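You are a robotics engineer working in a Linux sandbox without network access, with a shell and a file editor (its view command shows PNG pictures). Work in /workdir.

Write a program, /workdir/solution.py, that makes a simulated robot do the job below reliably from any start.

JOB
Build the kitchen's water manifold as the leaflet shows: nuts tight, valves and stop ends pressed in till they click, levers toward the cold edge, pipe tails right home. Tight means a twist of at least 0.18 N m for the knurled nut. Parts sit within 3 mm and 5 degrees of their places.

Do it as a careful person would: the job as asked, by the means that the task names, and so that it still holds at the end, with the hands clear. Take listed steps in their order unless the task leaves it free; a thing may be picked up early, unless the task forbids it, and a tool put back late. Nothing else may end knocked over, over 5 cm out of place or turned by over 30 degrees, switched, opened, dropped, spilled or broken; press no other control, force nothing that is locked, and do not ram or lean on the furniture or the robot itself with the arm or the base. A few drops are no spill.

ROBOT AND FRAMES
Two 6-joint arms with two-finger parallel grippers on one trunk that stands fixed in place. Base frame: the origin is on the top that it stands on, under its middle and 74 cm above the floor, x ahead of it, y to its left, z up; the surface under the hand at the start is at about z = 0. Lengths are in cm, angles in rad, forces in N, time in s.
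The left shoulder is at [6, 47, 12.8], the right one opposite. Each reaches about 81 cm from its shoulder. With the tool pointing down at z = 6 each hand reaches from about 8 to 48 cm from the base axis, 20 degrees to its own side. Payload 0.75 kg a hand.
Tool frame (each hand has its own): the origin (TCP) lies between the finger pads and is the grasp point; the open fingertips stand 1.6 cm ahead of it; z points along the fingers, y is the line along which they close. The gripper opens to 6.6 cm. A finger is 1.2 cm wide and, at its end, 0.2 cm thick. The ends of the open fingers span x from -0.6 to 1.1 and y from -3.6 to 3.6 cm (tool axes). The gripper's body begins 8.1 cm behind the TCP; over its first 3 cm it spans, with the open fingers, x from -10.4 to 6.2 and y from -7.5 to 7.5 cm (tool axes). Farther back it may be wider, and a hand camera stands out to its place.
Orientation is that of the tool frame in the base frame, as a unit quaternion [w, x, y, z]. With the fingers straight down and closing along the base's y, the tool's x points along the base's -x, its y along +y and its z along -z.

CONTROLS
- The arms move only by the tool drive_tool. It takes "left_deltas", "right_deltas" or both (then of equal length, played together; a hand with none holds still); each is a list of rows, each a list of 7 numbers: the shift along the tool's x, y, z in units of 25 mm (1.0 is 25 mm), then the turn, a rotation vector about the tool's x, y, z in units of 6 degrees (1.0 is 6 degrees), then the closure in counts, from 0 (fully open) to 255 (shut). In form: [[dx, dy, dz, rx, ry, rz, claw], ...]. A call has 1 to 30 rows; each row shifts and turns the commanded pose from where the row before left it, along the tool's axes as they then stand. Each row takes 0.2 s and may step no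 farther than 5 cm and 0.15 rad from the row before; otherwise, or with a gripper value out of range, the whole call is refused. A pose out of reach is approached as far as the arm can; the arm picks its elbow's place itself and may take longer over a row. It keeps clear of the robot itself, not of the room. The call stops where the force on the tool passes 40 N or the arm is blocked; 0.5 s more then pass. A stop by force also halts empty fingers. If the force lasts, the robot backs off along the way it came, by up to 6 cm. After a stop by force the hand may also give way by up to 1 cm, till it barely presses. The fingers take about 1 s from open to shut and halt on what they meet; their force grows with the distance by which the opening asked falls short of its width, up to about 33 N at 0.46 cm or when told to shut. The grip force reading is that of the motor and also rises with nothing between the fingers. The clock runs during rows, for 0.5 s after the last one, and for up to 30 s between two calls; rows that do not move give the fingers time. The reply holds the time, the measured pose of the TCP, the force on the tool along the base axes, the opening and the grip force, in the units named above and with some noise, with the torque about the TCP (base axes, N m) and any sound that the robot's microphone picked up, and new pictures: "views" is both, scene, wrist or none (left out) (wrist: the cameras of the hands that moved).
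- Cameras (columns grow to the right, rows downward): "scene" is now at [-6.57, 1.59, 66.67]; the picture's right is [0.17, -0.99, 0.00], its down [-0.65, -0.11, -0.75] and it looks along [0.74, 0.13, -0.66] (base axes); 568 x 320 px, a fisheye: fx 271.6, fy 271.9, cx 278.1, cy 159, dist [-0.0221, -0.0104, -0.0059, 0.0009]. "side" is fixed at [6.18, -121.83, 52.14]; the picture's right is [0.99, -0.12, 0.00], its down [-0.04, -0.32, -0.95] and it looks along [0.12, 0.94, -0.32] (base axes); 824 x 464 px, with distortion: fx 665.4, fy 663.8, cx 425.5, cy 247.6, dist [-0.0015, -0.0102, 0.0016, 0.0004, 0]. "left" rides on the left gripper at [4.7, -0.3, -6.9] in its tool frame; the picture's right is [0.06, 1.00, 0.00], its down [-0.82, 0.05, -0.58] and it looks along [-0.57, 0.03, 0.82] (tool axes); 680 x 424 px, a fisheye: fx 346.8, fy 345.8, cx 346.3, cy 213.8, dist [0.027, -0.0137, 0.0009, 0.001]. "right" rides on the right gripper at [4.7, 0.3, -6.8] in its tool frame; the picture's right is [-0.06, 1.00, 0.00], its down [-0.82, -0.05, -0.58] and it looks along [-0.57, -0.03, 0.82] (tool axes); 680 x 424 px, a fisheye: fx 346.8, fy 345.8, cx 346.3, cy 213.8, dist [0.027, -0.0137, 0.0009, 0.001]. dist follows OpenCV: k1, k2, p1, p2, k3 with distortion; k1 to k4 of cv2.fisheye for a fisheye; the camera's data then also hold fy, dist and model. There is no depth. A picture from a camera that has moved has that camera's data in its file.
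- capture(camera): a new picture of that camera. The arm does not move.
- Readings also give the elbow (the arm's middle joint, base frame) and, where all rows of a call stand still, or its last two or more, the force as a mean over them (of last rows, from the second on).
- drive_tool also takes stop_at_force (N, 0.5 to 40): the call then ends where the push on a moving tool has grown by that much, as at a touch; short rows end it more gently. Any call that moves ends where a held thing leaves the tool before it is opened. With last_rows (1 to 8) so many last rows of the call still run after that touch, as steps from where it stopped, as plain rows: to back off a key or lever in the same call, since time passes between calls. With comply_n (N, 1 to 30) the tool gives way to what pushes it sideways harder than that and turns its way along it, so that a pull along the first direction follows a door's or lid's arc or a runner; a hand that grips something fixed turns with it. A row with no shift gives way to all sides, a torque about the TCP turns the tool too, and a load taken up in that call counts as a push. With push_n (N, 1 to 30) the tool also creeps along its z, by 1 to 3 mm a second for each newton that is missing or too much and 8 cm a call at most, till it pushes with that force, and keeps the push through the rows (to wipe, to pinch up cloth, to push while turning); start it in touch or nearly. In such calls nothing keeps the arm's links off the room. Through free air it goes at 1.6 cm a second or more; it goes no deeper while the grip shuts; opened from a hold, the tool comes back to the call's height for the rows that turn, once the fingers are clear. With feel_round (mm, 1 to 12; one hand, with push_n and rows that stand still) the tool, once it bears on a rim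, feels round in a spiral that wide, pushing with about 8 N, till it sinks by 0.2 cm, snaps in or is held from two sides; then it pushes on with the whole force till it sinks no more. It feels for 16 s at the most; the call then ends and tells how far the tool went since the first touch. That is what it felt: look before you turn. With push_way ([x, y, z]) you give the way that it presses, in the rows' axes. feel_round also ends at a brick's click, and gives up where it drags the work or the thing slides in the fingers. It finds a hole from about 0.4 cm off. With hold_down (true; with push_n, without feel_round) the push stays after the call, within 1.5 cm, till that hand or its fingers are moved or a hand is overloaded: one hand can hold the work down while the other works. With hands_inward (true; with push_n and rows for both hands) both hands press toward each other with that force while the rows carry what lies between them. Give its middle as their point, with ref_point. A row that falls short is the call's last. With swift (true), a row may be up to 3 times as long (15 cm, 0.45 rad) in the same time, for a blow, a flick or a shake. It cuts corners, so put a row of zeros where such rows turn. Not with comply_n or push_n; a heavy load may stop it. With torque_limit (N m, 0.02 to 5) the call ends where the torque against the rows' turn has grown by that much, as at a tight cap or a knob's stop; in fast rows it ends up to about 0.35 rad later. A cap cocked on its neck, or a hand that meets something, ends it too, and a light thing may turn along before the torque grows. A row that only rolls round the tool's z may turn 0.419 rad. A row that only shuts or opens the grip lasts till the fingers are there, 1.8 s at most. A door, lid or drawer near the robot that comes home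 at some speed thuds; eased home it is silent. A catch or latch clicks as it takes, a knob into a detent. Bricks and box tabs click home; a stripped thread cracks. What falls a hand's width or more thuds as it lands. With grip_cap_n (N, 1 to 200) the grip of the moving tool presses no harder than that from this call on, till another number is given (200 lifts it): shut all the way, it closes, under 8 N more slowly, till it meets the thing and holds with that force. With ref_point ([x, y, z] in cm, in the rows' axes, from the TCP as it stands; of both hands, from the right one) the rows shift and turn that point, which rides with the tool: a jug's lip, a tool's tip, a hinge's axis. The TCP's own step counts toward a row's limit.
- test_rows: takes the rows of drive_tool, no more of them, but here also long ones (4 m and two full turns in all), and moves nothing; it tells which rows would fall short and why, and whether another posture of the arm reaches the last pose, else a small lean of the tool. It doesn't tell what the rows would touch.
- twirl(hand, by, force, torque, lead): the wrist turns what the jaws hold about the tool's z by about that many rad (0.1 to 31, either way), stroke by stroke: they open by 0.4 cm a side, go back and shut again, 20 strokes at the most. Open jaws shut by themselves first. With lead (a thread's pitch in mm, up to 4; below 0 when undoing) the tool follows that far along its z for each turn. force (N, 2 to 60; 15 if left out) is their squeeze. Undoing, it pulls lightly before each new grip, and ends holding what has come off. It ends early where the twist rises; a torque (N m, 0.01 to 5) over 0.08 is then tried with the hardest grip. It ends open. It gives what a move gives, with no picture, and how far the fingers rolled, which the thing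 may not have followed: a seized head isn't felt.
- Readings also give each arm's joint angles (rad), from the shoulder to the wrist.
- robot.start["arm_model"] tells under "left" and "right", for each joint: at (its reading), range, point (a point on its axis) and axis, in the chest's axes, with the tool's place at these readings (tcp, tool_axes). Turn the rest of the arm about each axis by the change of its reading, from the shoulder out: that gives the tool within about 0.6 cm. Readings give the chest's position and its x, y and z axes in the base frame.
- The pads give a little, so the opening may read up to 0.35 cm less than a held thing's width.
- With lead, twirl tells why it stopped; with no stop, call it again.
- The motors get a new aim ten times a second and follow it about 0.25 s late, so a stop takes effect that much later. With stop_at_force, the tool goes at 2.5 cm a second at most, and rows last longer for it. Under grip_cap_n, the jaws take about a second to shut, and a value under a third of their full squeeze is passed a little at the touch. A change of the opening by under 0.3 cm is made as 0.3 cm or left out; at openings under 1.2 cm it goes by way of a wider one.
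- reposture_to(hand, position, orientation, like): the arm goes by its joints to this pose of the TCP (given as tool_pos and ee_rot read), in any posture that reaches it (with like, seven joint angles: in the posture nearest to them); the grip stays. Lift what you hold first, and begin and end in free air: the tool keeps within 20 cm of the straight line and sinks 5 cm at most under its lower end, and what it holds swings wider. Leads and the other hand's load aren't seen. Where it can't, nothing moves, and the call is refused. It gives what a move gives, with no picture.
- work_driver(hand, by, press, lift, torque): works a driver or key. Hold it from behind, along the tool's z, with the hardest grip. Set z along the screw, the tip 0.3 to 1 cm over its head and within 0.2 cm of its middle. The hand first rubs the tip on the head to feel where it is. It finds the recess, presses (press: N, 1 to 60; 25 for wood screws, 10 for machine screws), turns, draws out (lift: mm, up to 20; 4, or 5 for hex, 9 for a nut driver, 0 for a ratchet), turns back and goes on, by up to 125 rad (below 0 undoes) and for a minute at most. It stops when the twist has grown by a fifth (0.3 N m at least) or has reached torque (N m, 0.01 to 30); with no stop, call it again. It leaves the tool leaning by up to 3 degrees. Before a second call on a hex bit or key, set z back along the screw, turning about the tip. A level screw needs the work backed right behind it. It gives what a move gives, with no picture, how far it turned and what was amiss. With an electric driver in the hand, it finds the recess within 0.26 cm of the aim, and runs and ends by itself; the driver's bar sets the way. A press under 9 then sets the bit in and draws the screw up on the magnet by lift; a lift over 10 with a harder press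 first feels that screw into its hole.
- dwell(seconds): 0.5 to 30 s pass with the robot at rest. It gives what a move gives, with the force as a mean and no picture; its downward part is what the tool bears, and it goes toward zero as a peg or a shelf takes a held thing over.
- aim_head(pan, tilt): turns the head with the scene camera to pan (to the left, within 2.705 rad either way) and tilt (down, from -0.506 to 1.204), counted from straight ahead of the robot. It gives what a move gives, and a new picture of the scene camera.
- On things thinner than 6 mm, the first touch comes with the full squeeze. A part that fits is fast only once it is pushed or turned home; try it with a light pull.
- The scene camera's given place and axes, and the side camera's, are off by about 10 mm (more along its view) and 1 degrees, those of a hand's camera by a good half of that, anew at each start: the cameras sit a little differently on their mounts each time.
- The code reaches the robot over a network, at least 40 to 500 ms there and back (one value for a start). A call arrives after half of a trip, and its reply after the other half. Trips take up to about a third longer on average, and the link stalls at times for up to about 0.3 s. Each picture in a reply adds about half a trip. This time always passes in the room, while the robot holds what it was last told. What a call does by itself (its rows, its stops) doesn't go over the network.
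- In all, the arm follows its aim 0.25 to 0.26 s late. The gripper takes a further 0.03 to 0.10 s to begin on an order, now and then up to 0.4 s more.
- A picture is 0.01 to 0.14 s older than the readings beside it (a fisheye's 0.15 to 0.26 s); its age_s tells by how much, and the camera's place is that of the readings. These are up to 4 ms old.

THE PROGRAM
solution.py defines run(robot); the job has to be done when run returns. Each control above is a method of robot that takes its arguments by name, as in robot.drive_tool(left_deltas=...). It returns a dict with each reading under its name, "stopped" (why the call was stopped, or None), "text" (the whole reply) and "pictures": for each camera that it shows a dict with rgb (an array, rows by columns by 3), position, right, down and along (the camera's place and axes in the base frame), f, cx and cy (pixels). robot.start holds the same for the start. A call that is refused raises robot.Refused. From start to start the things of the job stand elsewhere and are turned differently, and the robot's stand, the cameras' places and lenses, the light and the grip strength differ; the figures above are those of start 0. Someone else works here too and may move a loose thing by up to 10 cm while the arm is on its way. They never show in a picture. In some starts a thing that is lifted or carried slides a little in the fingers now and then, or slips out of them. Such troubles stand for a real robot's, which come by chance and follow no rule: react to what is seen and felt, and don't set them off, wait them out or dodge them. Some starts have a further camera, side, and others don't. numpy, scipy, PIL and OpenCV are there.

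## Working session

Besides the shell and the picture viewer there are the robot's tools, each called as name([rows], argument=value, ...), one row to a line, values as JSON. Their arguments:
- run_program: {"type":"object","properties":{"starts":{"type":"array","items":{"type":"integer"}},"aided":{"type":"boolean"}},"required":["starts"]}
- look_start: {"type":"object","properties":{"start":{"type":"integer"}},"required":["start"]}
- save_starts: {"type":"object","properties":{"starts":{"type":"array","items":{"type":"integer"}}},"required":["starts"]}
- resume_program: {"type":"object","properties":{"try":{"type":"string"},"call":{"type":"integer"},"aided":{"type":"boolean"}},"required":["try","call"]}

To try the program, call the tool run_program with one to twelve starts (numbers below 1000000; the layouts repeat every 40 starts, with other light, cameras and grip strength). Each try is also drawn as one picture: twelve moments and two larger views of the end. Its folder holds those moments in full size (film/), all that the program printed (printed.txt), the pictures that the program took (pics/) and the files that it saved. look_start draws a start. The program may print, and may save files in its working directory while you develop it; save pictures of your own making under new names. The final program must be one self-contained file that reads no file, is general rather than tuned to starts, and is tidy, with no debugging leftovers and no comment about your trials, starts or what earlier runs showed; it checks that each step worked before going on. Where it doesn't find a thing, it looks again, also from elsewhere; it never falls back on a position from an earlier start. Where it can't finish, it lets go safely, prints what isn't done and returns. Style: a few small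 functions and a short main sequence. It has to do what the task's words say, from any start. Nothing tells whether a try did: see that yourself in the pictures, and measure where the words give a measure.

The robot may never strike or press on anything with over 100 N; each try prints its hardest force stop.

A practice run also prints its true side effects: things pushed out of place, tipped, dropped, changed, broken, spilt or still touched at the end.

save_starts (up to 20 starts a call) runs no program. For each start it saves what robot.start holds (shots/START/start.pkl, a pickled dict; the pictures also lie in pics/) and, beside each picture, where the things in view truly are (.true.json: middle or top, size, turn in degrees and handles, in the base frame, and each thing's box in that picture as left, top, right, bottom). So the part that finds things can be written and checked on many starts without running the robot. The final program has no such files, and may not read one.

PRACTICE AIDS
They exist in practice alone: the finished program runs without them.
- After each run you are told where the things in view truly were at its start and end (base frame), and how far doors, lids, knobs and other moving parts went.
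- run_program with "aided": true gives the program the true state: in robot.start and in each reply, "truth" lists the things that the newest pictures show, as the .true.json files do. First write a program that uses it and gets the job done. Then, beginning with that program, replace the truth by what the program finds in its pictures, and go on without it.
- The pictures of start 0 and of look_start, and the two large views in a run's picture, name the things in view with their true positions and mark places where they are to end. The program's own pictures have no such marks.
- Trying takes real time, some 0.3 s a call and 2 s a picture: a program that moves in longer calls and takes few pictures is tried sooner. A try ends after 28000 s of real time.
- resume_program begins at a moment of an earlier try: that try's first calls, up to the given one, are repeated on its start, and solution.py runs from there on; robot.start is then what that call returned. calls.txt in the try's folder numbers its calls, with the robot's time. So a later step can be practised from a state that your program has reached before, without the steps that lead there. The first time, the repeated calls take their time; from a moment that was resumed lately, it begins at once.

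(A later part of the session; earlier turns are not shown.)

```bash
cd /workdir; cat src/d_sight.py
```

```text
# ---------------------------------------------------------------- sight

def picture_pose(picture):
    u, _, v = np.linalg.svd(np.array([picture["right"], picture["down"], picture["along"]]).T)
    return shift(*picture["position"]) @ turn(*Rotation.from_matrix(u @ v).as_rotvec())


def contrast(inner, outer):
    """Weights of red, green and blue that tell one colour from another beside it, whatever the shade."""
    a, b = unit(np.array(COLOURS[inner], float)), unit(np.array(COLOURS[outer or "wood"], float))
    if inner == outer:
        return np.zeros(3)
    if inner in ("black", "hole"):
        return -b / 2
    if outer in ("black", "hole"):
        return a / 2
    return unit(a - (a @ b) * b)


class View:
    """A hand camera's picture, with the readings that belong to it."""

    def __init__(self, arm):
        self.arm, self.joints, self.reading, self.opening = arm, arm.joints, arm.reading, arm.opening
        self.picture = arm.reply["pictures"][arm.side]
        self.rgb = self.picture["rgb"].astype(np.float32)
        self.told, self.likenesses = picture_pose(self.picture), {}
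        self.place()

    def place(self):
        correction = self.arm.correction(self.joints)
        self.pose, self.tool = correction @ self.told @ self.arm.mount, correction @ self.reading
        self.fingers = Thing("fingers", fingers(self.opening), self.tool)
        self.clear = self.shows(np.indices(self.rgb.shape[:2])[::-1].transpose(1, 2, 0)).astype(np.float32)
        for solid in self.fingers.solids:
            rim = self.pixels(apply(self.tool, solid.outline(apply(inv(self.tool), self.pose[:3, 3]), 0.02)[0]))
            if len(rim):
                cv2.fillPoly(self.clear, [rim.astype(np.int32)], 0)

    def pixels(self, points):
        p, local = self.picture, (points - self.pose[:3, 3]) @ self.pose[:3, :3]
        radius = norm(local[..., :2], axis=-1, keepdims=True) + 1e-9
        angle = np.arctan2(radius, local[..., 2:])
        bent = angle * np.polyval([*p["dist"][::-1], 1], np.minimum(angle, 1.4) ** 2)
        return local[..., :2] * bent / radius * (p["f"], p["fy"]) + (p["cx"], p["cy"])

    def shows(self, pixels):
        size = np.array(self.rgb.shape[1::-1])
        return ((pixels > 4) & (pixels < size - 5)).all(-1) & (norm(pixels - size / 2, axis=-1) < 0.53 * size[0])

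    def sample(self, pixels, image=None):
        return cv2.remap(self.rgb if image is None else image, pixels.astype(np.float32), None, cv2.INTER_LINEAR,
                         borderMode=cv2.BORDER_REPLICATE)

    def cast(self, points, things):
        """For the rays toward these points: the solids that they meet first, and how far away."""
        solids, runs = [None], [np.full(len(points), 1e3)]
        for thing in things:
            eye = apply(inv(thing.pose), self.pose[:3, 3])
            rays = unit(points - self.pose[:3, 3]) @ thing.pose[:3, :3]
            solids += thing.solids
            runs += [solid.entry(eye, rays) for solid in thing.solids]
        return np.array(solids)[np.argmin(runs, 0)], np.min(runs, 0)


class Edges:
    """The visible outline of a thing in one view, and where the picture has it."""

    def __init__(self, view, thing, others):
        self.view = view
        eye, focal = apply(inv(thing.pose), view.pose[:3, 3]), view.picture["f"]
        sharp = [solid for solid in thing.solids if solid.sharp]
        outlines = [solid.outline(eye, 4 / focal) for solid in sharp]
        owners = np.repeat(sharp, [len(points) for points, _ in outlines])
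        points, normals = (np.vstack(column) for column in zip(*outlines))
        depth = norm(points - eye, axis=1)
        aside = normals * depth[:, None] / focal
        scene = [thing, *others] + [view.fingers] * (thing.name != "fingers")
        inner, _ = view.cast(apply(thing.pose, points - 1.5 * aside), scene)
        outer, run = view.cast(apply(thing.pose, points + 2 * aside), scene)
        weights = np.array([contrast(a.colour, b and b.colour) for a, b in zip(owners, outer)]).reshape(-1, 3)
        keep = (inner == owners) & (run > depth - 0.6) & weights.any(1)
        keep &= view.shows(view.pixels(apply(thing.pose, points)))
        self.points, self.aside, self.weights, self.owners = points[keep], aside[keep], weights[keep], owners[keep]
        self.scale = focal / np.median(depth) if len(depth) else 1

    def seek(self, pose, reach):
        """Looks for the strongest edge within reach (cm) of each point."""
        self.targets = self.view.pixels(apply(pose, self.points))
        self.normals = unit(self.view.pixels(apply(pose, self.points + self.aside)) - self.targets)
        self.width = max(2.0, reach * self.scale)
        self.found = np.zeros(len(self.points), bool)
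        if not len(self.points):
            return
        steps = np.arange(-self.width - 2, self.width + 2.01, 0.5)
        lines = self.targets[:, None] + steps[:, None] * self.normals[:, None]
        along = self.normals[:, None, ::-1] * (1, -1)
        profile = np.einsum("nlc,nc->nl", sum(self.view.sample(lines + k * along) for k in (-1, 0, 1)), self.weights)
        slope = cv2.GaussianBlur(np.gradient(profile, axis=1) / -1.5, (9, 1), 1.4)[:, 3:-3]
        peaks = (slope[:, 1:-1] >= slope[:, :-2]) & (slope[:, 1:-1] >= slope[:, 2:])
        best = np.argmax(slope[:, 1:-1] * peaks * (1 - 0.4 * abs(steps[4:-4]) / self.width), 1)
        before, peak, after = (slope[np.arange(len(best)), best + k] for k in range(3))
        offset = steps[4 + best] + np.clip(0.25 * (before - after) / (before - 2 * peak + after - 1e-9), -0.5, 0.5)
        self.targets = self.targets + offset[:, None] * self.normals
        self.found = (peak > 2) & (peak >= before) & (peak >= after)

    def misses(self, pose):
        return ((self.view.pixels(apply(pose, self.points)) - self.targets) * self.normals).sum(1)[self.found]


def fit(thing, views, others, give, reach=0.7, frame=None):
    """A copy of the thing, moved till its outline lies on the pictures' edges; give tells how freely it may turn
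    about and shift along the frame's axes, or its own. Its support is the share of the outline that was found."""
    def misses(six):
        return np.concatenate([edge.misses(frame @ step(six) @ local) for edge in edges])

    frame = thing.pose if frame is None else frame
    fitted, local, six = thing.at(thing.pose), inv(frame) @ thing.pose, np.zeros(6)
    for share in (1, 0.7, 0.4, 0.2, 0.1, 0.1):
        edges = [Edges(view, fitted, others) for view in views]
        for edge in edges:
            edge.seek(fitted.pose, share * reach)
        slack = np.concatenate([np.full(edge.found.sum(), max(0.6, edge.width / 4)) for edge in edges])
        for _ in range(4):
            six, fitted.certainty = improve(misses, six, np.array(give), slack)
        fitted.pose = frame @ step(six) @ local
    fitted.seen = sum(len(edge.points) for edge in edges)
    fitted.support = (abs(misses(six)) < 2 * slack).sum() / (fitted.seen + 5)
    return fitted


def best_fit(thing, view, others, give, frame, poses=(), enough=0):
    """The better of a wide and a narrow fit. Where its support is not enough, the thing is also sought at the poses."""
    def attempt(pose, reach=0.7):
        return fit(thing.at(pose), [view], others, give, reach, frame)

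    near = max((attempt(thing.pose, reach) for reach in (0.7, 0.25)), key=lambda seen: seen.support)
    far = max(map(attempt, poses), key=lambda seen: seen.support) if near.support < enough else near
    return far if far.support > near.support + 0.08 and far.seen > near.seen / 2 else near


def lever_turn(part, view, others):
    """The turn about its axis that brings a valve's lever to where its outline and colour surely show; else no turn."""
    def greyness(lever, if_hidden):
        core = apply(lever.pose, list(product((-0.18, 0.18), (-2.2, -1.95), np.linspace(2.35, 4.55, 7))))
        shown = view.cast(core, [lever, *others, view.fingers])[0] == LEVER[0]
        grey = view.sample(view.pixels(core[None]), likeness(view, "grey"))[0, shown]
        return grey.mean() ** 2 if shown.any() else if_hidden

    if LEVER[0] not in part.solids or abs(unit(part.pose[:3, 3] - view.pose[:3, 3]) @ part.pose[:3, 0]) > 0.7:
        return np.eye(4)
    lever, others = Thing("lever", LEVER, part.pose), [Thing("body", part.solids[:-len(LEVER)], part.pose), *others]
    offers = [(0.4 * max(0.6, greyness(lever, 1)), 0)]
    for angle in np.arange(-90, 91, 9) * DEG:
        seen = fit(lever.at(part.pose @ turn(z=angle)), [view], others, (0.001, 0.001, 0.15, 0.02, 0.02, 0.02), 0.35)
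        angle = gap(part.pose, seen.pose)[2]
        offers.append((seen.support * greyness(seen, 0) - 0.16 * abs(angle), angle))
    note("  lever", max(offers)[0], max(offers)[1] / DEG, offers[0][0])
    return turn(z=max(offers)[1])


def likeness(view, colour):
    """A picture that is 1 where the view has this colour, and 0 where it has not."""
    if colour not in view.likenesses:
        red, green, blue = np.log(cv2.GaussianBlur(view.rgb, (0, 0), 0.7) + 15).transpose(2, 0, 1)
        warm, cool = red - green, blue - green
        around = cv2.medianBlur(np.uint8(np.clip(128 + 200 * (cool - warm), 0, 255)), 61) / 200 - 0.64
        bright = cv2.medianBlur(np.uint8(40 * red), 61) / 40
        tests = {"red": [warm - 0.5, 2 * (cool + 0.35)], "blue": [cool - warm - 0.6],
                 "copper": [warm - 0.42, -0.25 - cool], "brass": [-0.7 - cool, 0.6 - warm],
                 "white": [np.maximum(1.5 * (cool - warm - around - 0.1), 3 * (blue - np.log(260))),
                           0.35 - abs(cool - warm), green - bright + 0.5],
                 "grey": [0.3 - abs(warm), 0.3 - abs(cool)], "black": [bright - 0.45 - red, 0.4 - abs(cool - warm)],
                 "hole": [np.maximum(bright - 0.35 - green, warm - 0.42)]}[colour]
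        view.likenesses[colour] = np.clip(0.5 + np.min(tests, 0) / 0.25, 0, 1).astype(np.float32)
    return view.likenesses[colour]


def filling(views, colour, points):
    """How well each point of a grid has the colour in the views that show it, steep views counting most."""
    total, seen = 0, 0.01
    for view in views:
        pixels = view.pixels(points)
        weight = view.sample(pixels, view.clear) * unit(points - view.pose[:3, 3])[..., 2] ** 6
        total, seen = total + weight * view.sample(pixels, likeness(view, colour)), seen + weight
    return (total / seen).astype(np.float32)


def search(thing, marks, views, area, yaws, count):
    """Likely poses of a thing that may be shifted within the area and turned by any of the yaws.
    Each mark is a colour and a height at which the thing is cut and compared with the views."""
    cell = 0.25
    half = int((max(norm(apply(thing.pose, s.corners)[:, :2], axis=1).max() for s in thing.solids) + 1) / cell)
    own = np.stack(np.meshgrid(*[np.arange(-half, half + 1) * cell] * 2), -1)
    floor = np.stack(np.meshgrid(*(np.arange(low - half * cell, high + half * cell, cell) for low, high in area)), -1)
    scores = 0
    for colour, height in marks:
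        inside = (thing.distance(np.insert(own, 2, height, -1), colour) < 0).astype(np.float32)
        rim = cv2.dilate(inside, cv2.getStructuringElement(cv2.MORPH_ELLIPSE, (9, 9))) - inside
        pattern, filled = inside / inside.sum() - rim / rim.sum(), filling(views, colour, np.insert(floor, 2, height, -1))
        turned = (cv2.warpAffine(pattern, cv2.getRotationMatrix2D((half, half), -yaw / DEG, 1), pattern.shape) for yaw in yaws)
        scores = scores + np.array([cv2.matchTemplate(filled, one, cv2.TM_CCORR) for one in turned]) / len(marks)
    best, found = scores.max(0), []
    while len(found) < count and best.max() > 0.15:
        row, column = np.unravel_index(best.argmax(), best.shape)
        yaw = yaws[scores[:, row, column].argmax()]
        found.append((best.max(), shift(*floor[row + half, column + half]) @ turn(z=yaw) @ thing.pose))
        cv2.circle(best, (int(column), int(row)), 7, 0, -1)
    return found
```

```bash
cd /workdir; cat src/g_kinds.py src/h_bench.py
```

```text
# ---------------------------------------------------------------- kinds of parts

HOLD = np.dtype([("pose", float, (4, 4)), ("width", float), ("price", float)])
SPARE, PAD, TIP = 1.0, (0.3, 0, 0.9), (0.4, 0, 1.6)
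ROUND, ENDS = turns(15), turns(180)
FROM_ABOVE = np.array([0, 8, -8, 16, -16, 24, -24, 32, -32, 42, -42]) * DEG
FROM_ASIDE = np.array([90, -90, 75, -75, 105, -105]) * DEG
FROM_BELOW, ON_BOSS = [np.pi], 42.5 * DEG
PEG_FEET = {"red valve": 1.2, "blue valve": 1.2, "stop end": 1.2, "pipe": 0.8}


def lying(radius, length, roll=0, tilt=np.pi / 2):
    return shift(z=radius) @ turn(y=tilt) @ turn(z=roll) @ shift(z=-length / 2)


def overturned(height):
    return shift(z=height) @ turn(x=np.pi)


def pinches(point, width, azimuths, leans, pad=PAD, price=0):
    """Holds that bring a place on the pads to a point of the part: the tool's pose in the part's frame, the width
    and a price. Leaning back costs extra, as the part then hides its seat from the camera."""
    return [(hand_pose(point, azimuth, lean) @ inv(shift(*pad)), width, price + 0.6 * (-1 < lean < -0.2))
            for azimuth in azimuths for lean in leans]


class Kind:
    """A part's shape and number, the turns that leave it the same, the ways to hold it, and the ways it may rest:
    each of these is a pose with marks and yaws for search()."""

    def __init__(self, name, solids, count, symmetry, pinches, rests):
        self.name, self.solids, self.count, self.pinches, self.rests = name, solids, count, pinches, rests
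        self.symmetry = np.array([turn(z=angle) for angle in symmetry])
        self.points = skin(solids, 0.8)

    @cached_property
    def holds(self):
        shape = Thing(self.name, self.solids, np.eye(4))
        return np.array([(pose, width, price) for pose, width, price in self.pinches
                         if all(shape.distance(apply(pose, hand_points(width + spare))).min() > 0.08
                                for spare in (0.4, SPARE))], HOLD)

    def slants(self):
        """The ways in which a round part may rest against something."""
        body = max(self.solids, key=lambda solid: solid.radius)
        for tilt in np.arange(15, 170, 25) * DEG if self.name in (*PEG_FEET, "nut") else []:
            pose = shift(z=-apply(turn(y=tilt), self.points)[:, 2].min()) @ turn(y=tilt)
            heights = np.percentile(apply(pose, body.corners)[:, 2], (0, 100))
            yield pose, [(body.colour, height) for height in np.linspace(*heights, 5)[1:4]], turns(15)


def manifold_kind(name, colour):
    return Kind(name, manifold(colour), 1, [0],
                [hold for x in (0, -1.5, 1.5, -3, 3) for hold in pinches((x, 0, 1), 2.6, ENDS, FROM_ABOVE, price=abs(x) / 3)],
                [(shift(z=0.6), [(colour, 4.7), (colour, 2.3), ("brass", 2)], turns(3))])


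def valve_kind(colour):
    over_lever = [end + angle * DEG for end in ENDS for angle in (-24, -12, 0, 12, 24)]
    return Kind(colour + " valve", valve(colour), 3, [0],
                pinches((0, 0, 4.4), 2.6, ROUND, FROM_ABOVE)
                + [hold for z in (2.8, 5.75) for hold in pinches((0, 0, z), 2.6, ROUND, FROM_ASIDE)]
                + pinches((0, -0.5, 3), 3.6, over_lever, FROM_ASIDE, (0.3, 0, 0.6))
                + pinches((0, 0, 0.3), 1.5, ROUND, [*FROM_ASIDE[:2], *FROM_BELOW]),
                [(shift(z=1.2), [(colour, 7.1), ("white", 5.8)], turns(15))]
                + [(lying(1.3, 6, roll * DEG), [(colour, 1.3), ("white", 0.7)], turns(10)) for roll in (20, 160)])


KINDS = {kind.name: kind for kind in (
    manifold_kind("hot manifold", "red"), manifold_kind("cold manifold", "blue"), valve_kind("red"), valve_kind("blue"),
    Kind("clamp", clamp(), 2, ENDS,
         [hold for x in (0, -1.5, 1.5) for hold in pinches((x, 0, 1.15), 2.0, ENDS, FROM_ABOVE, price=abs(x) / 4)]
         + [hold for x in (-4, 4) for hold in pinches((x, 0, 1.15), 2.0, ENDS, FROM_ABOVE, (0.3, 0, 1.25), 1.2)]
         + [hold for x in (-3, 3) for hold in pinches((x, 0, 1.15), 2.0, ENDS, FROM_BELOW, (0.4, 0, 1.4))],
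         [(shift(z=0.4), [("white", 1.79)], turns(5, 180)), (overturned(1.8), [("white", 0.89)], turns(5, 180))]),
    Kind("nut", nut(), 2, ROUND,
         pinches((0, 0, 1.05), 2.4, ROUND, [0, *FROM_ASIDE[:2], *FROM_BELOW, 0.6, -0.6], (0.2, 0, 0.95)),
         [(shift(z=0.4), [("black", 1.5)], [0]), (overturned(2), [("black", 1)], [0]),
          (lying(1.5, 2.1), [("black", 1.5)], turns(20)), (lying(1.5, 2.1, 0, ON_BOSS), [("black", 1.6)], turns(20))]),
    Kind("stop end", stop_end(), 2, ROUND,
         pinches((0, 0, 2.35), 2.4, ROUND, [*FROM_ABOVE, *FROM_ASIDE[:2]])
         + pinches((0, 0, 0.4), 1.5, ROUND, [*FROM_ASIDE[:2], *FROM_BELOW]),
         [(shift(z=1.2), [("black", 4.1)], [0]), (shift(), [("black", 2.8)], [0]),
          (overturned(3), [("black", 1.4)], [0]), (lying(1.2, 4), [("black", 1.2)], turns(20))]),
    Kind("pipe", pipe(), 6, ROUND,
         [hold for z in (4.3, 5.2) for hold in pinches((0, 0, z), 1.5, ROUND, FROM_ABOVE, price=z / 3 - 1.4)]
         + pinches((0, 0, 2.5), 1.5, ROUND, FROM_ASIDE, (0.3, 0, 1.05)),
         [(shift(z=0.8), [("copper", 7.7), ("copper", 5), ("copper", 3)], [0]),
          (lying(0.75, 7), [("copper", 0.75)], turns(10, 180))]))}


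# ---------------------------------------------------------------- the bench and what is on it

# A seat's place is given on the plate. A part that is let down into it with the force may stop this much short.
# It is home when it looks no more than this much too high; a part that clicks home should also have been heard to.
NUTS, PUSH_FITS, CLICKING = 3, 4, (4, 5)
Seat = namedtuple("Seat", "step name x y z yaw force short high")
SEATS = ([Seat(1, name, 0, y, FLOOR, 0, 6, 0.55, 0.28) for name, y in (("hot manifold", ROW), ("cold manifold", -ROW))]
         + [Seat(2, "clamp", x, 0, 3.1, np.pi / 2, 7, 0.5, 0.42) for x in (-STUD, STUD)]
         + [Seat(3, "nut", x, 0, 4.5, 0, 7, 1.4, 0.72) for x in (-STUD, STUD)]
         + [Seat(4, name, x, y, 4.28, 0, 12, 0.92, 0.22)
            for name, y in (("red valve", ROW), ("blue valve", -ROW)) for x in PORTS[:3]]
         + [Seat(5, "stop end", PORTS[3], y, 4.28, 0, 12, 0.92, 0.22) for y in (ROW, -ROW)]
         + [Seat(6, "pipe", x, y, 8.3, 0, 7, 0.8, 0.3) for y in (ROW, -ROW) for x in PORTS[:3]])

AREA = ((8, 56), (-60, 64))
LOOKOUTS = {"left": [(43, 50, -90), (29, 53, -90), (32, 40, -90), (32, 27, -80), (24, 12, -55), (32, 4, -20),
                     (29, 34, -20), (42, 43, 0)],
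            "right": [(27, -48, 85), (27, -35, 90), (27, -22, 80), (24, -6, 60), (32, -12, -30), (25, -24, 35), (29, -40, 10)]}
ROBOT = ([rod(4.7, (0, 4.5)), rod(3.7, (0, 11))]
         + [block((-20, 2 - k / 2), (-1.9, 1.9), (0, 12 + 1.5 * k)) for k in range(20)]
         + [rod(radius, (0, top), at=shift(6, y)) for y in (47, -47) for radius, top in ((10.3, 2), (9.3, 14), (5, 40))])
TRAY_AND_LEAFLET = ([block((11, 32), (-17, 13), (0, 7)), block((14, 30), (-15, 11), (7, 11))]
                    + [block((17.5 + x, 40), (16, 51), (0, 1.43 * (x + 1))) for x in range(14)])


def middle(thing):
    return apply(thing.pose, (thing.low + thing.high) / 2)


def upright(thing):
    return thing.pose[2, 2] > 0.9


def lowest(part):
    return apply(part.pose, KINDS[part.name].points)[:, 2].min()


def best_views(views, point, count=3):
    def worth(view):
        return view.sample(view.pixels(point[None, None]), view.clear)[0, 0] * unit(point - view.pose[:3, 3])[2] ** 6
    return sorted(views, key=worth, reverse=True)[:count]


def collides(thing, others):
    """Whether the core of the thing is in one of the others, or the core of one of those in it."""
    return any(b.distance(apply(a.pose, np.linspace(a.low, a.high, 11)[3:8])).min() < 0.1
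               for near in others for a, b in ((thing, near), (near, thing)))


class Bench:
    """What is known of the things on the bench."""

    def __init__(self, arms):
        self.arms, self.failures, self.latest = arms, 0, None
        self.fixtures = [Thing("robot", ROBOT, np.eye(4))]
        self.plate, self.rack, self.loose, self.fitted = None, None, [], {}

    def assembly(self):
        return [self.plate, *self.fitted.values()]

    def things(self, *but):
        return [thing for thing in [*self.assembly(), self.rack, *self.loose] if thing and thing not in but]

    def obstacles(self, *but):
        return self.things(*but) + self.fixtures

    def missing(self, name):
        return KINDS[name].count - sum(thing.name == name for thing in self.things())

    def seat_pose(self, seat):
        return self.plate.pose @ shift(seat.x, seat.y, seat.z) @ turn(z=seat.yaw)

    def due_seats(self):
        """The empty seats of the leaflet's first unfinished step, those farthest from the rack's arm first."""
        empty = [seat for seat in SEATS if seat not in self.fitted]
        return sorted((seat for seat in empty if seat.step == empty[0].step),
                      key=lambda seat: -norm(self.seat_pose(seat)[:3, 3] - self.arms[1].shoulder))

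    def seat_of(self, part):
        """The due seat that the part has entered, if any."""
        for seat in self.due_seats():
            offset = inv(self.seat_pose(seat)) @ part.pose
            near = norm(offset[:2, 3]) < 0.9 and offset[2, 3] < max(1.15, seat.short)
            if seat.name == part.name and offset[2, 2] > 0.98 and near:
                return seat
        return None

    def is_fast(self, part):
        """Whether the part is one that is screwed or pushed in and has entered its seat, so that it must not be lifted."""
        return bool(self.seat_of(part)) and self.seat_of(part).step >= NUTS

    def accept(self, seat, part):
        self.loose.remove(part)
        self.fitted[seat] = part
        Arm.clicked = False

    def holes(self):
        return apply(self.rack.pose, np.insert(HOLES, 2, 0, 1))

    def bare_spots(self, points, relief, margin=1.5):
        """Poses on the bare bench at which the points stay clear of everything by the margin."""
        poses = [self.rack.pose @ shift(x, y) @ turn(z=yaw)
                 for x in range(-15, 16, 3) for y in range(-23, 41, 3) for yaw in turns(30)]
        return np.array([pose for pose in poses if relief.headroom(apply(pose, points), margin).min() > -0.1]).reshape(-1, 4, 4)

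    def stands(self, kind, relief):
        """The poses in which a part can be set aside: in an empty hole of the rack, or on the bare bench."""
        if kind.name not in PEG_FEET:
            return self.bare_spots(kind.points, relief)
        spots = self.holes()[relief.headroom(self.holes(), 0.6) > -RACK_TOP - 0.1] + PEG_FEET[kind.name] * UP
        return np.array([shift(*spot) @ turn(z=yaw) for spot in spots for yaw in turns(30)]).reshape(-1, 4, 4)

    def may_rest(self, thing, relief):
        standing = upright(thing) and thing.name in PEG_FEET
        if standing and norm((self.holes() - thing.pose[:3, 3]) / (1, 1, 1.8), axis=1).min() < 1.3:
            return True
        heights = relief.headroom(apply(thing.pose, KINDS[thing.name].points))
        return abs(heights.min()) < 0.7 if standing else np.median(heights) > 0 and heights.min() < 1.9

    def confirm(self, guess, views, tilt=0.06):
        """The guess fitted to the views, or None if they do not bear it out or other things hide most of it."""
        views, frame = best_views(views, middle(guess)), shift(*middle(guess))
        thing = fit(guess, views, self.things(), (tilt, tilt, 0.3, 1, 1, 0.4), 0.67 + guess.high[0] / 30, frame)
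        thing.support *= min(1, 1.6 * thing.seen / (1 + sum(len(Edges(view, thing, []).points) for view in views)))
        if thing.support < (0.38 if thing.name == "pipe" and upright(thing) else 0.5) or thing.seen < 40:
            return None
        thing.support += 0.1 * (upright(thing) and thing.name != "clamp")
        thing.pose = shift(z=max(0, -lowest(thing))) @ thing.pose
        return thing

    def guesses(self, kind, rest, floor, views, taken):
        """Places where a part of the kind may rest in this way at about this height, the likeliest first."""
        relief, (pose, marks, yaws) = Relief(self.obstacles(*self.loose)), rest
        shape = Thing(kind.name, kind.solids, shift(z=floor) @ pose)
        for _, pose in search(shape, [(colour, floor + height) for colour, height in marks], views, AREA, yaws, 80):
            if self.may_rest(shape.at(pose), relief) and not collides(shape.at(pose), taken):
                yield shape.at(pose)

    def candidates(self, kind, views, floor):
        """Parts of the kind that seem to rest at about this height. Places that are surely taken are passed over."""
        relief = Relief(self.obstacles(*self.loose))
        for rest in kind.rests:
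            sure = [*self.loose]
            for guess in islice(self.guesses(kind, rest, floor, views, sure), kind.count + 4):
                if (thing := self.confirm(guess, views)) and self.may_rest(thing, relief):
                    if thing.support > 0.8:
                        sure.append(thing)
                    yield thing

    def strays(self, kind, views):
        """Parts of the kind that seem to lean on something."""
        rolls = turns(60) if "valve" in kind.name else [0]
        for rest, floor in product(kind.slants(), (0, 1.3, 2.6, 4)):
            for guess, roll in product(islice(self.guesses(kind, rest, floor, views, self.things(self.rack, self.plate)), 2), rolls):
                if thing := self.confirm(guess.at(guess.pose @ turn(z=roll)), views, 0.2):
                    yield thing

    def expected(self, former, views):
        """Parts that are still where they were last known to rest, and parts that are in the due seats."""
        relief = Relief(self.obstacles())
        seated = [Thing(seat.name, KINDS[seat.name].solids, shift(z=height) @ self.seat_pose(seat))
                  for seat in self.due_seats() for height in (0, 0.8) if self.failures]
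        for guess in former + seated:
            thing = self.confirm(guess, views)
            if thing and (self.seat_of(thing) or guess in former and self.may_rest(thing, relief)):
                yield thing

    def find_plate(self, views):
        """Follows the plate, with all that is on it, if it was moved."""
        def attempt(pose):
            return fit(whole.at(pose), best_views(views, pose[:3, 3], 2), [], (0.003, 0.003, 0.1, 1, 1, 0.1))

        whole = joined(self.assembly())
        seen = attempt(whole.pose)
        if seen.support < 0.4:
            area = [(centre - 14, centre + 14) for centre in whole.pose[:2, 3]]
            marks = PLATE_MARKS + [("brass", 2.7)] * bool(self.fitted)
            found = search(whole.at(np.eye(4)), marks, views, area, turns(3), 4)
            seen = max([seen, *(attempt(pose) for _, pose in found)], key=lambda seen: seen.support)
        note("  plate", seen.support, seen.seen, gap(whole.pose, seen.pose) / U)
        self.displace(self.assembly(), seen.pose)

    def find_rack(self, views):
        shape = Thing("rack", rack(), np.eye(4))
        found = search(shape, [("hole", RACK_TOP + 0.01)], views, ((12, 44), (-48, -8)), np.arange(-20, 21, 2) * DEG, 1)
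        if not found:
            raise Mishap("the rack is not to be seen")
        if not self.rack:
            self.fixtures.append(Thing("tray and leaflet", TRAY_AND_LEAFLET, found[0][1]))
        self.rack = shape.at(found[0][1])

    def adopt(self, found, views):
        """Takes the best-supported of the things found that do not overlap as loose parts."""
        for thing in sorted(found, key=lambda thing: -thing.support):
            note("   cand", thing.name, thing.support, thing.seen, middle(thing), thing.pose[:3, 2], thing.pose[:3, 1])
            rivals = self.loose if self.seat_of(thing) else self.things(self.rack, self.plate)
            perched = lowest(thing) > 1.7 and Relief(self.loose).headroom(middle(thing) * (1, 1, 0), 0.3) < 0
            if self.missing(thing.name) and not (perched or collides(thing, rivals)) and self.confirm(thing, views):
                self.loose.append(thing)

    def recognise(self, views):
        """Finds the plate, the rack and the parts: first those that rest in a usual way, then those that lean."""
        if self.failures:
            self.find_plate(views)
        self.find_rack(views)
        former, self.loose = self.loose, []
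        for floor in 0, RACK_TOP, 4:
            found = [thing for kind in KINDS.values() if self.missing(kind.name)
                     for thing in self.candidates(kind, views, floor)]
            self.adopt(found if floor else [*found, *self.expected(former, views)], views)
        for name in {seat.name for seat in self.due_seats()}:
            if self.missing(name):
                self.adopt(self.strays(KINDS[name], views), views)
        note("SURVEY missing", {name: self.missing(name) for name in KINDS if self.missing(name)})

    def displace(self, things, pose):
        """Moves the things, as one, so that the first has this pose; returns that motion."""
        motion = pose @ inv(things[0].pose)
        for thing in things:
            thing.pose = motion @ thing.pose
        return motion

    def locate(self, things, view):
        """Moves the things, which rest on the bench as one, to where the view shows them, as far as it shows that
        surely; returns the motion."""
        whole = joined(things)
        whole.pose = shift(*whole.pose[:3, 3] * (1, 1, 0.4)) @ turn(z=heading(whole.pose[:, 0]))
        seen = best_fit(whole, view, self.things(*things), (0.003, 0.003, 0.03, 0.5, 0.5, 0.1), whole.pose)
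        sure = np.linalg.solve(seen.certainty + np.diag([1, 1, 1, 600, 600, 1]), seen.certainty @ gap(whole.pose, seen.pose))
        note("  locate", whole.name, seen.support, seen.seen, gap(whole.pose, seen.pose) / U, sure[3:5])
        if seen.support < 0.35 and seen.seen > 15:
            raise Mishap(f"the {whole.name} is not where it was")
        return self.displace(things, whole.pose @ step(sure))

    def centred(self, place, site, view):
        """The place, moved into line with the bore that is to take the part, if the view shows one there."""
        bores = [(apply(thing.pose, solid.middle), thing, solid) for thing in site for solid in thing.solids
                 if solid.colour == "hole" and solid.radius > 0.7]
        for centre, host, bore in bores:
            aside = (place[:3, 3] - centre) * (1, 1, 0)
            if norm(aside) < 0.8:
                rim = [solid for solid in host.solids if solid.distance(bore.middle) < 0.25]
                mouth = Thing("mouth", rim, shift(*aside) @ host.pose)
                behind = [Thing("host", [solid for solid in host.solids if solid not in rim], mouth.pose), *self.things(host)]
                seen = fit(mouth, [view], behind, (0.002, 0.002, 0.002, 0.2, 0.2, 0.02), 0.4, shift(*centre))
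                note("  mouth", seen.support, seen.seen, (seen.pose - mouth.pose)[:3, 3])
                if seen.support > 0.6:
                    return shift(*apply(seen.pose, bore.middle) - centre - aside) @ place
        return place
```

```bash
cd /workdir; cat src/i_plan.py src/j_moves.py
```

```text
# ---------------------------------------------------------------- planning

REGRIP, DETOUR, BRUSH = 2.0, 9.0, 5.0
HUBS = np.array([shift(x, 0, 22) @ turn(*spin) for x in (22, 32) for spin in Rotation.random(150, 1).as_rotvec()])


def other(bench, arm):
    return bench.arms[arm is bench.arms[0]]


def jostling(*holds):
    """A price that grows as two hands with these holds come near each other, also on their way in and out."""
    price = 0
    for still, moving in holds, holds[::-1]:
        points = np.vstack([apply(moving["pose"] @ shift(z=-back), hand_points(moving["width"] + spare))
                            for back, spare in ((0, 0), (0, SPARE), (1.3, SPARE), (4, SPARE), (8, SPARE))])
        for solids, least, ample in (fingers(still["width"]), 0.2, 1), (HAND_BODY, 1.8, 3.5):
            free = Thing("hand", solids, still["pose"]).distance(points).min()
            price = max(price, np.interp(free, (least, ample), (1.2, 0), left=np.inf))
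    return price


class Route:
    """Prices the ways of a part to one of its targets: straight, by way of a stand on which it is gripped anew,
    and by way of the other hand. After repeated mishaps the prices vary at random, so that other ways get tried."""

    def __init__(self, bench, part, targets):
        self.bench, self.part, self.kind, self.targets = bench, part, KINDS[part.name], targets
        self.relief = Relief(bench.obstacles(part))
        self.stands = bench.stands(self.kind, self.relief)
        self.whim = 0.5 * max(0, bench.failures - 1)
        self.regrip = np.inf if bench.is_fast(part) else REGRIP

    def end_on(self, holds):
        """Whether the hand's camera looks so nearly along a peg that it cannot tell how the peg leans."""
        eyes = holds["pose"][:, :3, :3] @ CAMERA + holds["pose"][:, :3, 3]
        return (unit(eyes - self.part.high * UP)[:, 2] > 0.94) & (self.part.name in PEG_FEET)

    def effort(self, arm, poses, holds, in_air=False, spare=SPARE):
        """How awkward it is for the hand to have the part at each pose with each hold; infinite where it cannot."""
        tools = poses[:, None] @ holds["pose"]
        lean = np.arccos(np.clip(-tools[..., 2, 2], -1, 1))
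        if in_air:
            room = np.minimum(arm.room(tools, self.part), arm.room(tools @ shift(z=-8), self.part))
            able, costs = (room > 0.1) & (arm.sign * tools[..., 1, 2] < -0.3), 0.2 * lean
        else:
            room = np.minimum(arm.room(tools, self.part), arm.room(shift(z=2.5) @ tools, self.part))
            able, costs = (room > 0) & (lean < 0.8) & ~self.end_on(holds), lean + 3 * lean ** 2
        costs += np.interp(room, (0, 0.15, 0.35), (1.6, 0.4, 0)) + 0.02 * abs(arm.joints_for(tools)[..., 5]) + holds["price"]
        costs += self.whim * np.random.random(costs.shape)
        for width in set(holds["width"]):
            some = able & (holds["width"] == width)
            costs[some] += self.relief.crowding(tools[some], hand_points(width + spare))
        return np.where(able, costs, np.inf)

    def first_effort(self, arm, holds):
        """The effort where the part rests. As a last resort, an open finger may brush what is beside it."""
        poses = self.part.pose[None]
        return np.minimum(self.effort(arm, poses, holds), self.effort(arm, poses, holds, spare=0) + BRUSH)[0]

    def final_effort(self, arm, holds):
        """The effort at the targets. A nut has to be held along its axis, and should lean as little as can be."""
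        costs = self.effort(arm, self.targets, holds)
        if self.kind.name != "nut":
            return costs
        lean = np.arccos(np.minimum(self.targets[:, 2, 2, None], 1))
        return np.where(holds["pose"][:, 2, 2] > -0.99, np.inf, 2 * costs + 22 * lean)

    @cached_property
    def stand_costs(self):
        costs = np.full(len(self.stands), np.inf)
        for arm in self.bench.arms:
            onward = self.final_effort(arm, self.kind.holds).min(0)
            able = np.isfinite(onward)
            costs = np.minimum(costs, (self.effort(arm, self.stands, self.kind.holds[able]) + onward[able]).min(1, initial=np.inf))
        return costs + self.regrip

    def set_down(self, arm, holds, by_stand):
        """For each hold the least cost to the end, and the place where the hand then sets the part down."""
        places, costs = self.targets, self.final_effort(arm, holds)
        if by_stand:
            useful = np.argsort(self.stand_costs)[:150]
            places = np.concatenate([places, self.stands[useful]])
            costs = np.vstack([costs, self.effort(arm, self.stands[useful], holds) + self.stand_costs[useful, None]])
        return costs.min(0), places[costs.argmin(0)]

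    @cache
    def takings(self, taker):
        onward = self.set_down(taker, self.kind.holds, True)[0]
        holds = self.kind.holds[np.isfinite(onward)]
        return holds, self.effort(taker, HUBS, holds, True) + onward[np.isfinite(onward)]

    def pass_on(self, arm, hold):
        """The least cost to the end by way of the other hand, with the hub where they meet and that hand's hold."""
        holds, costs = self.takings(other(self.bench, arm))
        costs, best = costs + self.effort(arm, HUBS, hold[None], True) + self.regrip, (np.inf, None, None)
        for k in np.argsort(costs.min(0)):
            hub = costs[:, k].argmin()
            if costs[hub, k] < best[0]:
                best = min(best, (costs[hub, k] + jostling(hold, holds[k]), HUBS[hub], holds[k]), key=lambda way: way[0])
        return best

    def cheapest(self, offers):
        """Of the offers, each an arm with holds and their costs so far, the best: its cost, arm and hold,
        where to bring the part, and the other hand's hold if that is to take it there."""
        best = (np.inf,)
        for regrips in 0, 1:
            for arm, holds, costs in offers:
                if len(holds) and best[0] > regrips * REGRIP + costs.min():
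                    onward, places = self.set_down(arm, holds, regrips > 0)
                    k = (costs + onward).argmin()
                    best = min(best, (costs[k] + onward[k], arm, holds[k], places[k], None), key=lambda plan: plan[0])
        for arm, holds, costs in offers:
            for k in np.argsort(costs)[:12]:
                if best[0] > 2 * REGRIP + costs[k]:
                    onward, hub, taken = self.pass_on(arm, holds[k])
                    best = min(best, (costs[k] + onward, arm, holds[k], hub, taken), key=lambda plan: plan[0])
        return best

    def plan(self):
        """The best plan for the part as it rests or is held. Where it has no other, it names no place:
        the part is then to be laid down somewhere else first."""
        offers = [(arm, np.array([(arm.hold, arm.width, 0)], HOLD), np.zeros(1))
                  for arm in self.bench.arms if arm.held is self.part]
        for arm in [] if offers else self.bench.arms:
            costs = self.first_effort(arm, self.kind.holds)
            offers.append((arm, self.kind.holds[np.isfinite(costs)], costs[np.isfinite(costs)]))
        detours = [(DETOUR + self.regrip + costs.min(), arm, holds[costs.argmin()], None, None)
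                   for arm, holds, costs in offers if len(holds)]
        return min(self.cheapest(offers), *detours, (np.inf,), key=lambda plan: plan[0])


# ---------------------------------------------------------------- moves

SLIPS = [shift(x, 0, z) @ turn(y=angle * DEG) for x, z in ((0, 0), (0.7, 0), (-0.7, 0), (0, 0.7), (0, -0.7))
         for angle in range(-48, 49, 12)]
TRIES = [(0, 0), (0, 0), (0.16, 0), (-0.16, 0), (0, 0.14), (0, -0.14), (0.32, 0), (-0.32, 0)]


def bulk(arm):
    """Points of the hand and of what it holds, in the tool's frame."""
    points = hand_points(round(arm.opening * 2) / 2)
    return np.vstack([points, apply(inv(arm.hold), KINDS[arm.held.name].points)]) if arm.held else points


def travel(bench, arm, goal, **options):
    """Goes to the goal, or as little above it as need be, by a short way that keeps clear of everything."""
    def lifted(pose, height, hub=None):
        x, y, z = pose[:3, 3]
        return arm.within_reach(shift(*np.subtract(hub or (x, y), (x, y)), max(0, height - z)) @ pose)

    def price(path):
        poses = np.array([arm.pose_at(q) for q in path])
        headroom = relief.headroom(points @ poses[:, :3, :3].swapaxes(1, 2) + poses[:, None, :3, 3], 1.8).min(1)
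        return len(path) + 10 * np.maximum(0, 1.5 - headroom).sum() + 500 * max(0, -0.05 - arm.room(poses).min())

    relief, points, start = Relief(bench.obstacles(arm.held)), bulk(arm), arm.pose_at(arm.aim)
    goal = arm.within_reach(goal)
    goal = lifted(goal, goal[2, 3] + min(6, 0.7 - relief.headroom(apply(goal, points), 0.6).min()))
    arm.align()
    arm.trim = np.zeros(6)
    paths = [arm.path([lifted(start, height), *(lifted(end, height, hub) for end in (start, goal) if hub),
                       lifted(goal, height), goal])
             for hub in (None, (30, 18 * arm.sign)) for height in (0, 12, 15, 18, 21, 24, 28)]
    note("  travel", arm.side, goal[:3, 3], np.argmin([price(p) for p in paths]), min(map(price, paths)))
    arm.follow(min(paths, key=price), **options)


def look(bench, arm, goal):
    travel(bench, arm, goal, rest=2, views="wrist")
    return View(arm)


def check_hold(bench, arm, view):
    """Learns from the view how the held part sits in the fingers, in which it may have slid or swung. Returns whether
    it has done so. A small shift along the line of sight alone is not believed, as one view tells distance poorly."""
    pad, part = arm.pose @ shift(*PAD), arm.held
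    seen = best_fit(part, view, bench.things(part), (0.01, 0.04, 0.02, 0.3, 0.05, 0.3), pad,
                    pad @ SLIPS @ inv(pad) @ part.pose, 0.33 if part.name == "nut" else 0.55)
    slip = gap(pad, seen.pose @ inv(part.pose) @ pad)
    note("  held", seen.support, seen.seen, slip / U)
    sight, moved = unit(middle(part) - view.pose[:3, 3]), middle(seen) - middle(part)
    if norm(np.cross(moved, sight)) < 0.15 and norm(moved) < 0.5:
        seen.pose = shift(*-(moved @ sight) * sight) @ seen.pose
    part.pose = seen.pose @ lever_turn(seen, view, bench.things(part))
    arm.hold = inv(part.pose) @ arm.pose
    return norm(slip[:3]) > 5 * DEG or norm(slip[3:]) > 0.6


def from_cold_edge(bench, valve):
    """A view of a seated valve in which its lever shows against its body."""
    ahead = heading(bench.plate.pose[:, 1])
    ways = np.array(list(product((0, -0.35, 0.35), (0, -0.25, 0.25), (0, 0.25, 0.5))))
    goals = np.array([facing(middle(valve), ahead + swing, 0.15 - back, 17, roll, 0.34 + back) for swing, roll, back in ways])
    prices = abs(ways).sum(1) + Relief(bench.obstacles()).crowding(goals, hand_points(FULL_OPENING))
    prices = np.array([prices + 10 * np.maximum(0, 0.15 - arm.room(goals)) + 0.3 * arm.at_home() for arm in bench.arms])
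    side, way = np.unravel_index(prices.argmin(), prices.shape)
    note("  cold edge", side, ways[way], prices.min())
    take_turn(bench, bench.arms[side])
    travel(bench, bench.arms[side], goals[way])
    bench.arms[side].grip(FULL_OPENING, views="wrist")
    return View(bench.arms[side])


def survey(bench):
    """Looks over the whole bench, after repeated mishaps from other places than before, and round the part
    that was handled last."""
    views = []
    for arm in bench.arms:
        arm.grip(FULL_OPENING)
        lookouts = [(lookout, np.array([7, 7, 50]) * (bench.failures > 1)) for lookout in LOOKOUTS[arm.side]]
        lookouts += [((*middle(bench.latest)[:2], azimuth), (3, 3, 40)) for azimuth in (-120, 0, 120) if bench.latest]
        for lookout, spread in lookouts:
            spots = lookout + np.random.uniform(-1, 1, (20, 3)) * spread
            goals = np.array([arm.within_reach(facing(np.array([x, y, 0]), azimuth * DEG, 0.1, 34)) for x, y, azimuth in spots])
            ease = np.minimum(arm.room(goals), 0.15) * (goals[:, 0, 3] > CLEAR_OF_TRUNK)
            if ease.max() > 0:
                views.append(look(bench, arm, goals[ease.argmax()]))
        travel(bench, arm, arm.home)
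    bench.recognise(views)


def way_up(tool):
    """The steepest way along the pads."""
    return unit(UP - tool[2, 1] * tool[:3, 1])


def aloof(tool):
    """A pose that is clear of a part between the fingers, and has it in view."""
    return shift(*2.5 * way_up(tool)) @ tool @ shift(z=-6.5)


def grasp(arm, part, hold, way):
    """Comes to the part against the way and grips it."""
    tool, width = part.pose @ hold["pose"], hold["width"]
    depth = ((apply(part.pose, KINDS[part.name].points) - apply(tool, TIP)) @ way).max()
    above = shift(*np.clip(depth + 0.6, 2.5, 4.2) * way) @ tool
    arm.grip(width + SPARE)
    arm.settle(above if arm.room(above) > -0.03 else shift(*2.5 * way) @ tool, way, 0.12)
    arm.move(tool, pace=0.5)
    short = way @ (arm.pose - tool)[:3, 3]
    if short > 0.12 and arm.force @ way < 12:
        arm.move(shift(*-short * way) @ tool)
    if arm.force @ way > 12:
        arm.bear(0)
    miss = gap(tool, arm.pose)
    arm.grip(0)
    note("  gripped", arm.opening, miss / U, gap(tool, arm.pose) / U, arm.force)
    if abs(arm.opening + 0.1 - width) > 0.4:
        arm.grip(max(width, arm.opening) + SPARE)
        raise Mishap(f"the fingers missed the {part.name}")
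    arm.held, arm.hold, arm.width = part, hold["pose"] @ step(miss * (0, 1, 0, 1, 0, 1)), width


def release(arm, way):
    arm.bear(0)
    arm.held = None
    arm.grip(arm.width + SPARE)
    arm.move(shift(*way) @ arm.pose_at(arm.aim), pace=1.0)


def take_turn(bench, arm):
    """Sends the other arm home."""
    idle = other(bench, arm)
    if not idle.at_home():
        travel(bench, idle, idle.home)


def lookalikes(part):
    """Poses in which a part may truly rest when it seems from afar to rest as it does, and the support that rules them out."""
    if part.name in ("nut", "stop end"):
        spins = [np.eye(4), turn(x=np.pi),
                 *(turn(z=yaw) @ turn(y=tilt) for yaw in turns(30) for tilt in (np.pi / 2, ON_BOSS))]
        return [shift(*middle(part) + (x, y, 0)) @ spin @ shift(z=-part.high[2] / 2)
                for spin in spins for x, y in product((-0.4, 0.4), repeat=2)], 0.7
    poses = [part.pose @ shift(x) for x in np.arange(-part.high[0], part.high[0] + 0.1, 1.2)]
    return poses + [part.pose @ overturned(2.3)] * (part.name == "clamp"), 0.88


def spot(bench, arm, part, hold):
    """Looks at the part from where the hand is about to take it, and learns how it truly rests."""
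    take_turn(bench, arm)
    arm.grip(hold["width"] + 2.5)
    view, seat = look(bench, arm, aloof(part.pose @ hold["pose"])), bench.seat_of(part)
    seen = best_fit(part, view, bench.things(part), (0.03, 0.03, 0.01 if seat else 0.2, 0.6, 0.6, 0.12),
                    shift(*middle(part)), *() if seat else lookalikes(part))
    note("  spot", part.name, seen.support, seen.seen, gap(shift(*middle(part)), seen.pose @ inv(part.pose) @ shift(*middle(part))) / U)
    if seen.support < 0.42 or norm(middle(seen) - middle(part)) > 1.5:
        raise Mishap(f"the {part.name} is not where it was")
    part.pose = seen.pose if seat else seen.pose @ lever_turn(seen, view, bench.things(part))


def pick(route, arm, hold):
    """Grips the part and lifts it, unless it is fast. Returns False instead if a close look shows that the hold
    is much worse than planned."""
    part, planned = route.part, route.first_effort(arm, hold[None])
    spot(route.bench, arm, part, hold)
    if route.first_effort(arm, hold[None]) > planned + 1.2 + route.whim:
        note("  replan", planned, route.first_effort(arm, hold[None]))
        return False
    fast = route.bench.is_fast(part)
    grasp(arm, part, hold, way_up(part.pose @ hold["pose"]))
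    if not fast:
        arm.move(shift(z=2.5) @ part.pose @ arm.hold, pace=0.6)
    return True


def hand_over(bench, giver, hub, hold):
    part, taker = giver.held, other(bench, giver)
    take_turn(bench, giver)
    if check_hold(bench, giver, look(bench, giver, hub @ giver.hold)):
        return
    taker.grip(hold["width"] + 2.5)
    travel(bench, taker, part.pose @ hold["pose"] @ shift(z=-12))
    taker.move(part.pose @ hold["pose"] @ shift(z=-6), rest=2, views="wrist")
    view, others = View(taker), [Thing("fingers", fingers(giver.opening), giver.pose)]
    seen = fit(part, [view], others, [0.04] * 3 + [0.5] * 3, 1.0)
    note("  offered", seen.support, seen.seen, gap(part.pose, seen.pose) / U)
    part.pose = seen.pose @ lever_turn(seen, view, others)
    grasp(taker, part, hold, -(part.pose @ hold["pose"])[:3, 2])
    release(giver, -9 * giver.pose[:3, 2])
    travel(bench, giver, giver.home)


def sink(arm, goal, force):
    """Lets the hand down toward the goal till it sticks and bears this force, or is pushed aside. It goes by steps
    and, once it meets resistance, by pressing. Returns its height above the goal."""
    start, height, stride = arm.pose, arm.pose[2, 3] - goal[2, 3], 0.55
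    while height > -0.8 and norm((arm.pose - start)[:2, 3]) < 0.45 and arm.press <= force + 10:
        if arm.press:
            arm.bear(arm.press)
        else:
            arm.glide(arm.joints_for(shift(z=height - stride) @ goal))
        before, height = height, arm.pose[2, 3] - goal[2, 3]
        stuck = before - height < 0.1
        note("  lower", float(arm.press), gap(goal @ inv(arm.hold), arm.held.pose) / U if arm.held else gap(goal, arm.pose) / U, arm.force, "snap" * arm.clicked)
        if stuck and arm.force[2] > force:
            break
        if arm.press:
            arm.press += 4 * stuck
        elif arm.force[2] > (7 if stuck else 12) or stride > 1.2:
            arm.aim, arm.press = arm.joints, 8
        else:
            stride += 0.25 * stuck
    return height


def shove(arm, goal, most=34):
    """Presses straight down, harder step by step, till there is a click or the force reads more than the most.
    A stop by force ends that too; it is a mishap only if it has made the hand draw its part out again."""
    try:
        for force in range(19, 41, 3):
            if Arm.clicked or norm(arm.force) > most or arm.pose[2, 3] < goal[2, 3] - 0.7:
                return
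            arm.bear(force)
            note("  poke", float(arm.press), (arm.pose - goal)[:3, 3], arm.force, arm.clicked, "held" * bool(arm.held))
    except Mishap:
        if arm.held and arm.pose[2, 3] > goal[2, 3] + 1.2:
            raise


def withstands_pull(arm):
    """Tells whether the held part stays down under a light pull."""
    arm.bear(0)
    limit = arm.pose[2, 3] + 0.4
    for _ in range(2):
        if arm.pose[2, 3] < limit:
            arm.bear(-8)
            note("  pull", arm.pose[2, 3] - limit + 0.4, arm.force)
    stays = arm.pose[2, 3] < limit
    arm.bear(0)
    return stays


def take_aim(bench, arm, place, site):
    """Checks the hold and the site in the newest picture; returns where the place truly is."""
    view = View(arm)
    if check_hold(bench, arm, view):
        raise Mishap(f"the {arm.held.name} has slid in the fingers")
    return bench.centred(bench.locate(site, view) @ place, site, view) if site else place


def confirm_entry(bench, arm, place, short):
    """Makes sure that a part has gone down into its bore with the hand, and has not given way in the fingers."""
    if arm.held.name in PEG_FEET and not Arm.clicked:
        arm.grip(0, views="wrist")
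        if check_hold(bench, arm, View(arm)):
            miss = gap(place, arm.held.pose)
            if norm(miss[:2]) > 0.2 or miss[5] > short + 0.3:
                raise Mishap(f"the {arm.held.name} has given way in the fingers")


def enter(bench, arm, place, site, force, short):
    """Brings the held part down to its place in the site, the things that are to take it, till it is at most
    this much short of it. It aims anew whenever it lands on a rim. Returns the true place."""
    entry = max(0, -Relief(bench.obstacles(arm.held)).headroom(apply(place, KINDS[arm.held.name].points), 0.45).min())
    Arm.clicked = False
    look(bench, arm, shift(z=entry + 1) @ place @ arm.hold @ shift(-1.5, 0, -3.5))
    place = take_aim(bench, arm, place, site)
    arm.move(shift(z=entry + 2.7) @ place @ arm.hold, pace=1.5)
    for offset in TRIES:
        arm.move(shift(z=entry + 0.8) @ place @ arm.hold, pace=0.6, rest=1, views="wrist")
        place = take_aim(bench, arm, place, site)
        aside = shift(*turn(z=heading(arm.pose[:, 0]))[:2, :2] @ offset)
        goal = aside @ place @ arm.hold
        arm.settle(shift(z=entry + 0.7) @ goal, UP, 0.08, inv(arm.hold)[:3, 3])
        if -0.8 < sink(arm, goal, force) < short:
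            confirm_entry(bench, arm, place, short)
            return aside @ place
        arm.bear(0)
        arm.move(shift(z=max(1.5, goal[2, 3] + entry + 0.8 - arm.pose[2, 3])) @ arm.pose, pace=0.6)
    raise Mishap(f"the {arm.held.name} does not go in")


def set_aside(bench, arm, place):
    part = arm.held
    place = enter(bench, arm, place, [bench.rack] if part.name in PEG_FEET else [], 7, 0.7)
    release(arm, 2.5 * way_up(arm.pose))
    part.pose = place
    arm.move(arm.pose_at(arm.aim) @ shift(z=-5))


def lay_down(bench, arm):
    """Lets go of the held part just above a bare spot of the bench, with as much room round it as can be had."""
    part, tool, relief = arm.held, hand_pose((0, 0, 0), 0), Relief(bench.obstacles(arm.held))
    tool[2, 3] = 0.3 - apply(tool, bulk(arm))[:, 2].min()
    for margin in 6, 3, 1.5:
        goals = bench.bare_spots(apply(tool, bulk(arm)), relief, margin) @ tool
        if arm.room(goals).max(initial=0) > 0.1:
            goal = goals[arm.room(goals).argmax()]
            travel(bench, arm, shift(z=3) @ goal)
            arm.move(goal, pace=0.5)
            break
    release(arm, 6 * UP)
    part.pose = shift(z=-lowest(part)) @ part.pose


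def carry(bench, part, targets):
    """Gets the part into a hand that can bring it to one of the targets; returns that arm and target."""
    for _ in range(8):
        route = Route(bench, part, targets)
        cost, *plan = route.plan()
        if cost == np.inf:
            break
        arm, hold, place, taken = plan
        note("plan", part.name, cost, arm.side, "lean", place is None or np.arccos(-(place @ hold["pose"])[2, 2]) / DEG, place is None or place[:3, 3], taken is not None)
        if arm.held is not part and not pick(route, arm, hold):
            continue
        if place is None:
            lay_down(bench, arm)
        elif taken is not None:
            hand_over(bench, arm, place, taken)
        elif norm(place[:3, 3] - targets[0, :3, 3]) > 0.1:
            set_aside(bench, arm, place)
        else:
            return arm, place
    raise Mishap(f"the {part.name} is out of reach")
```

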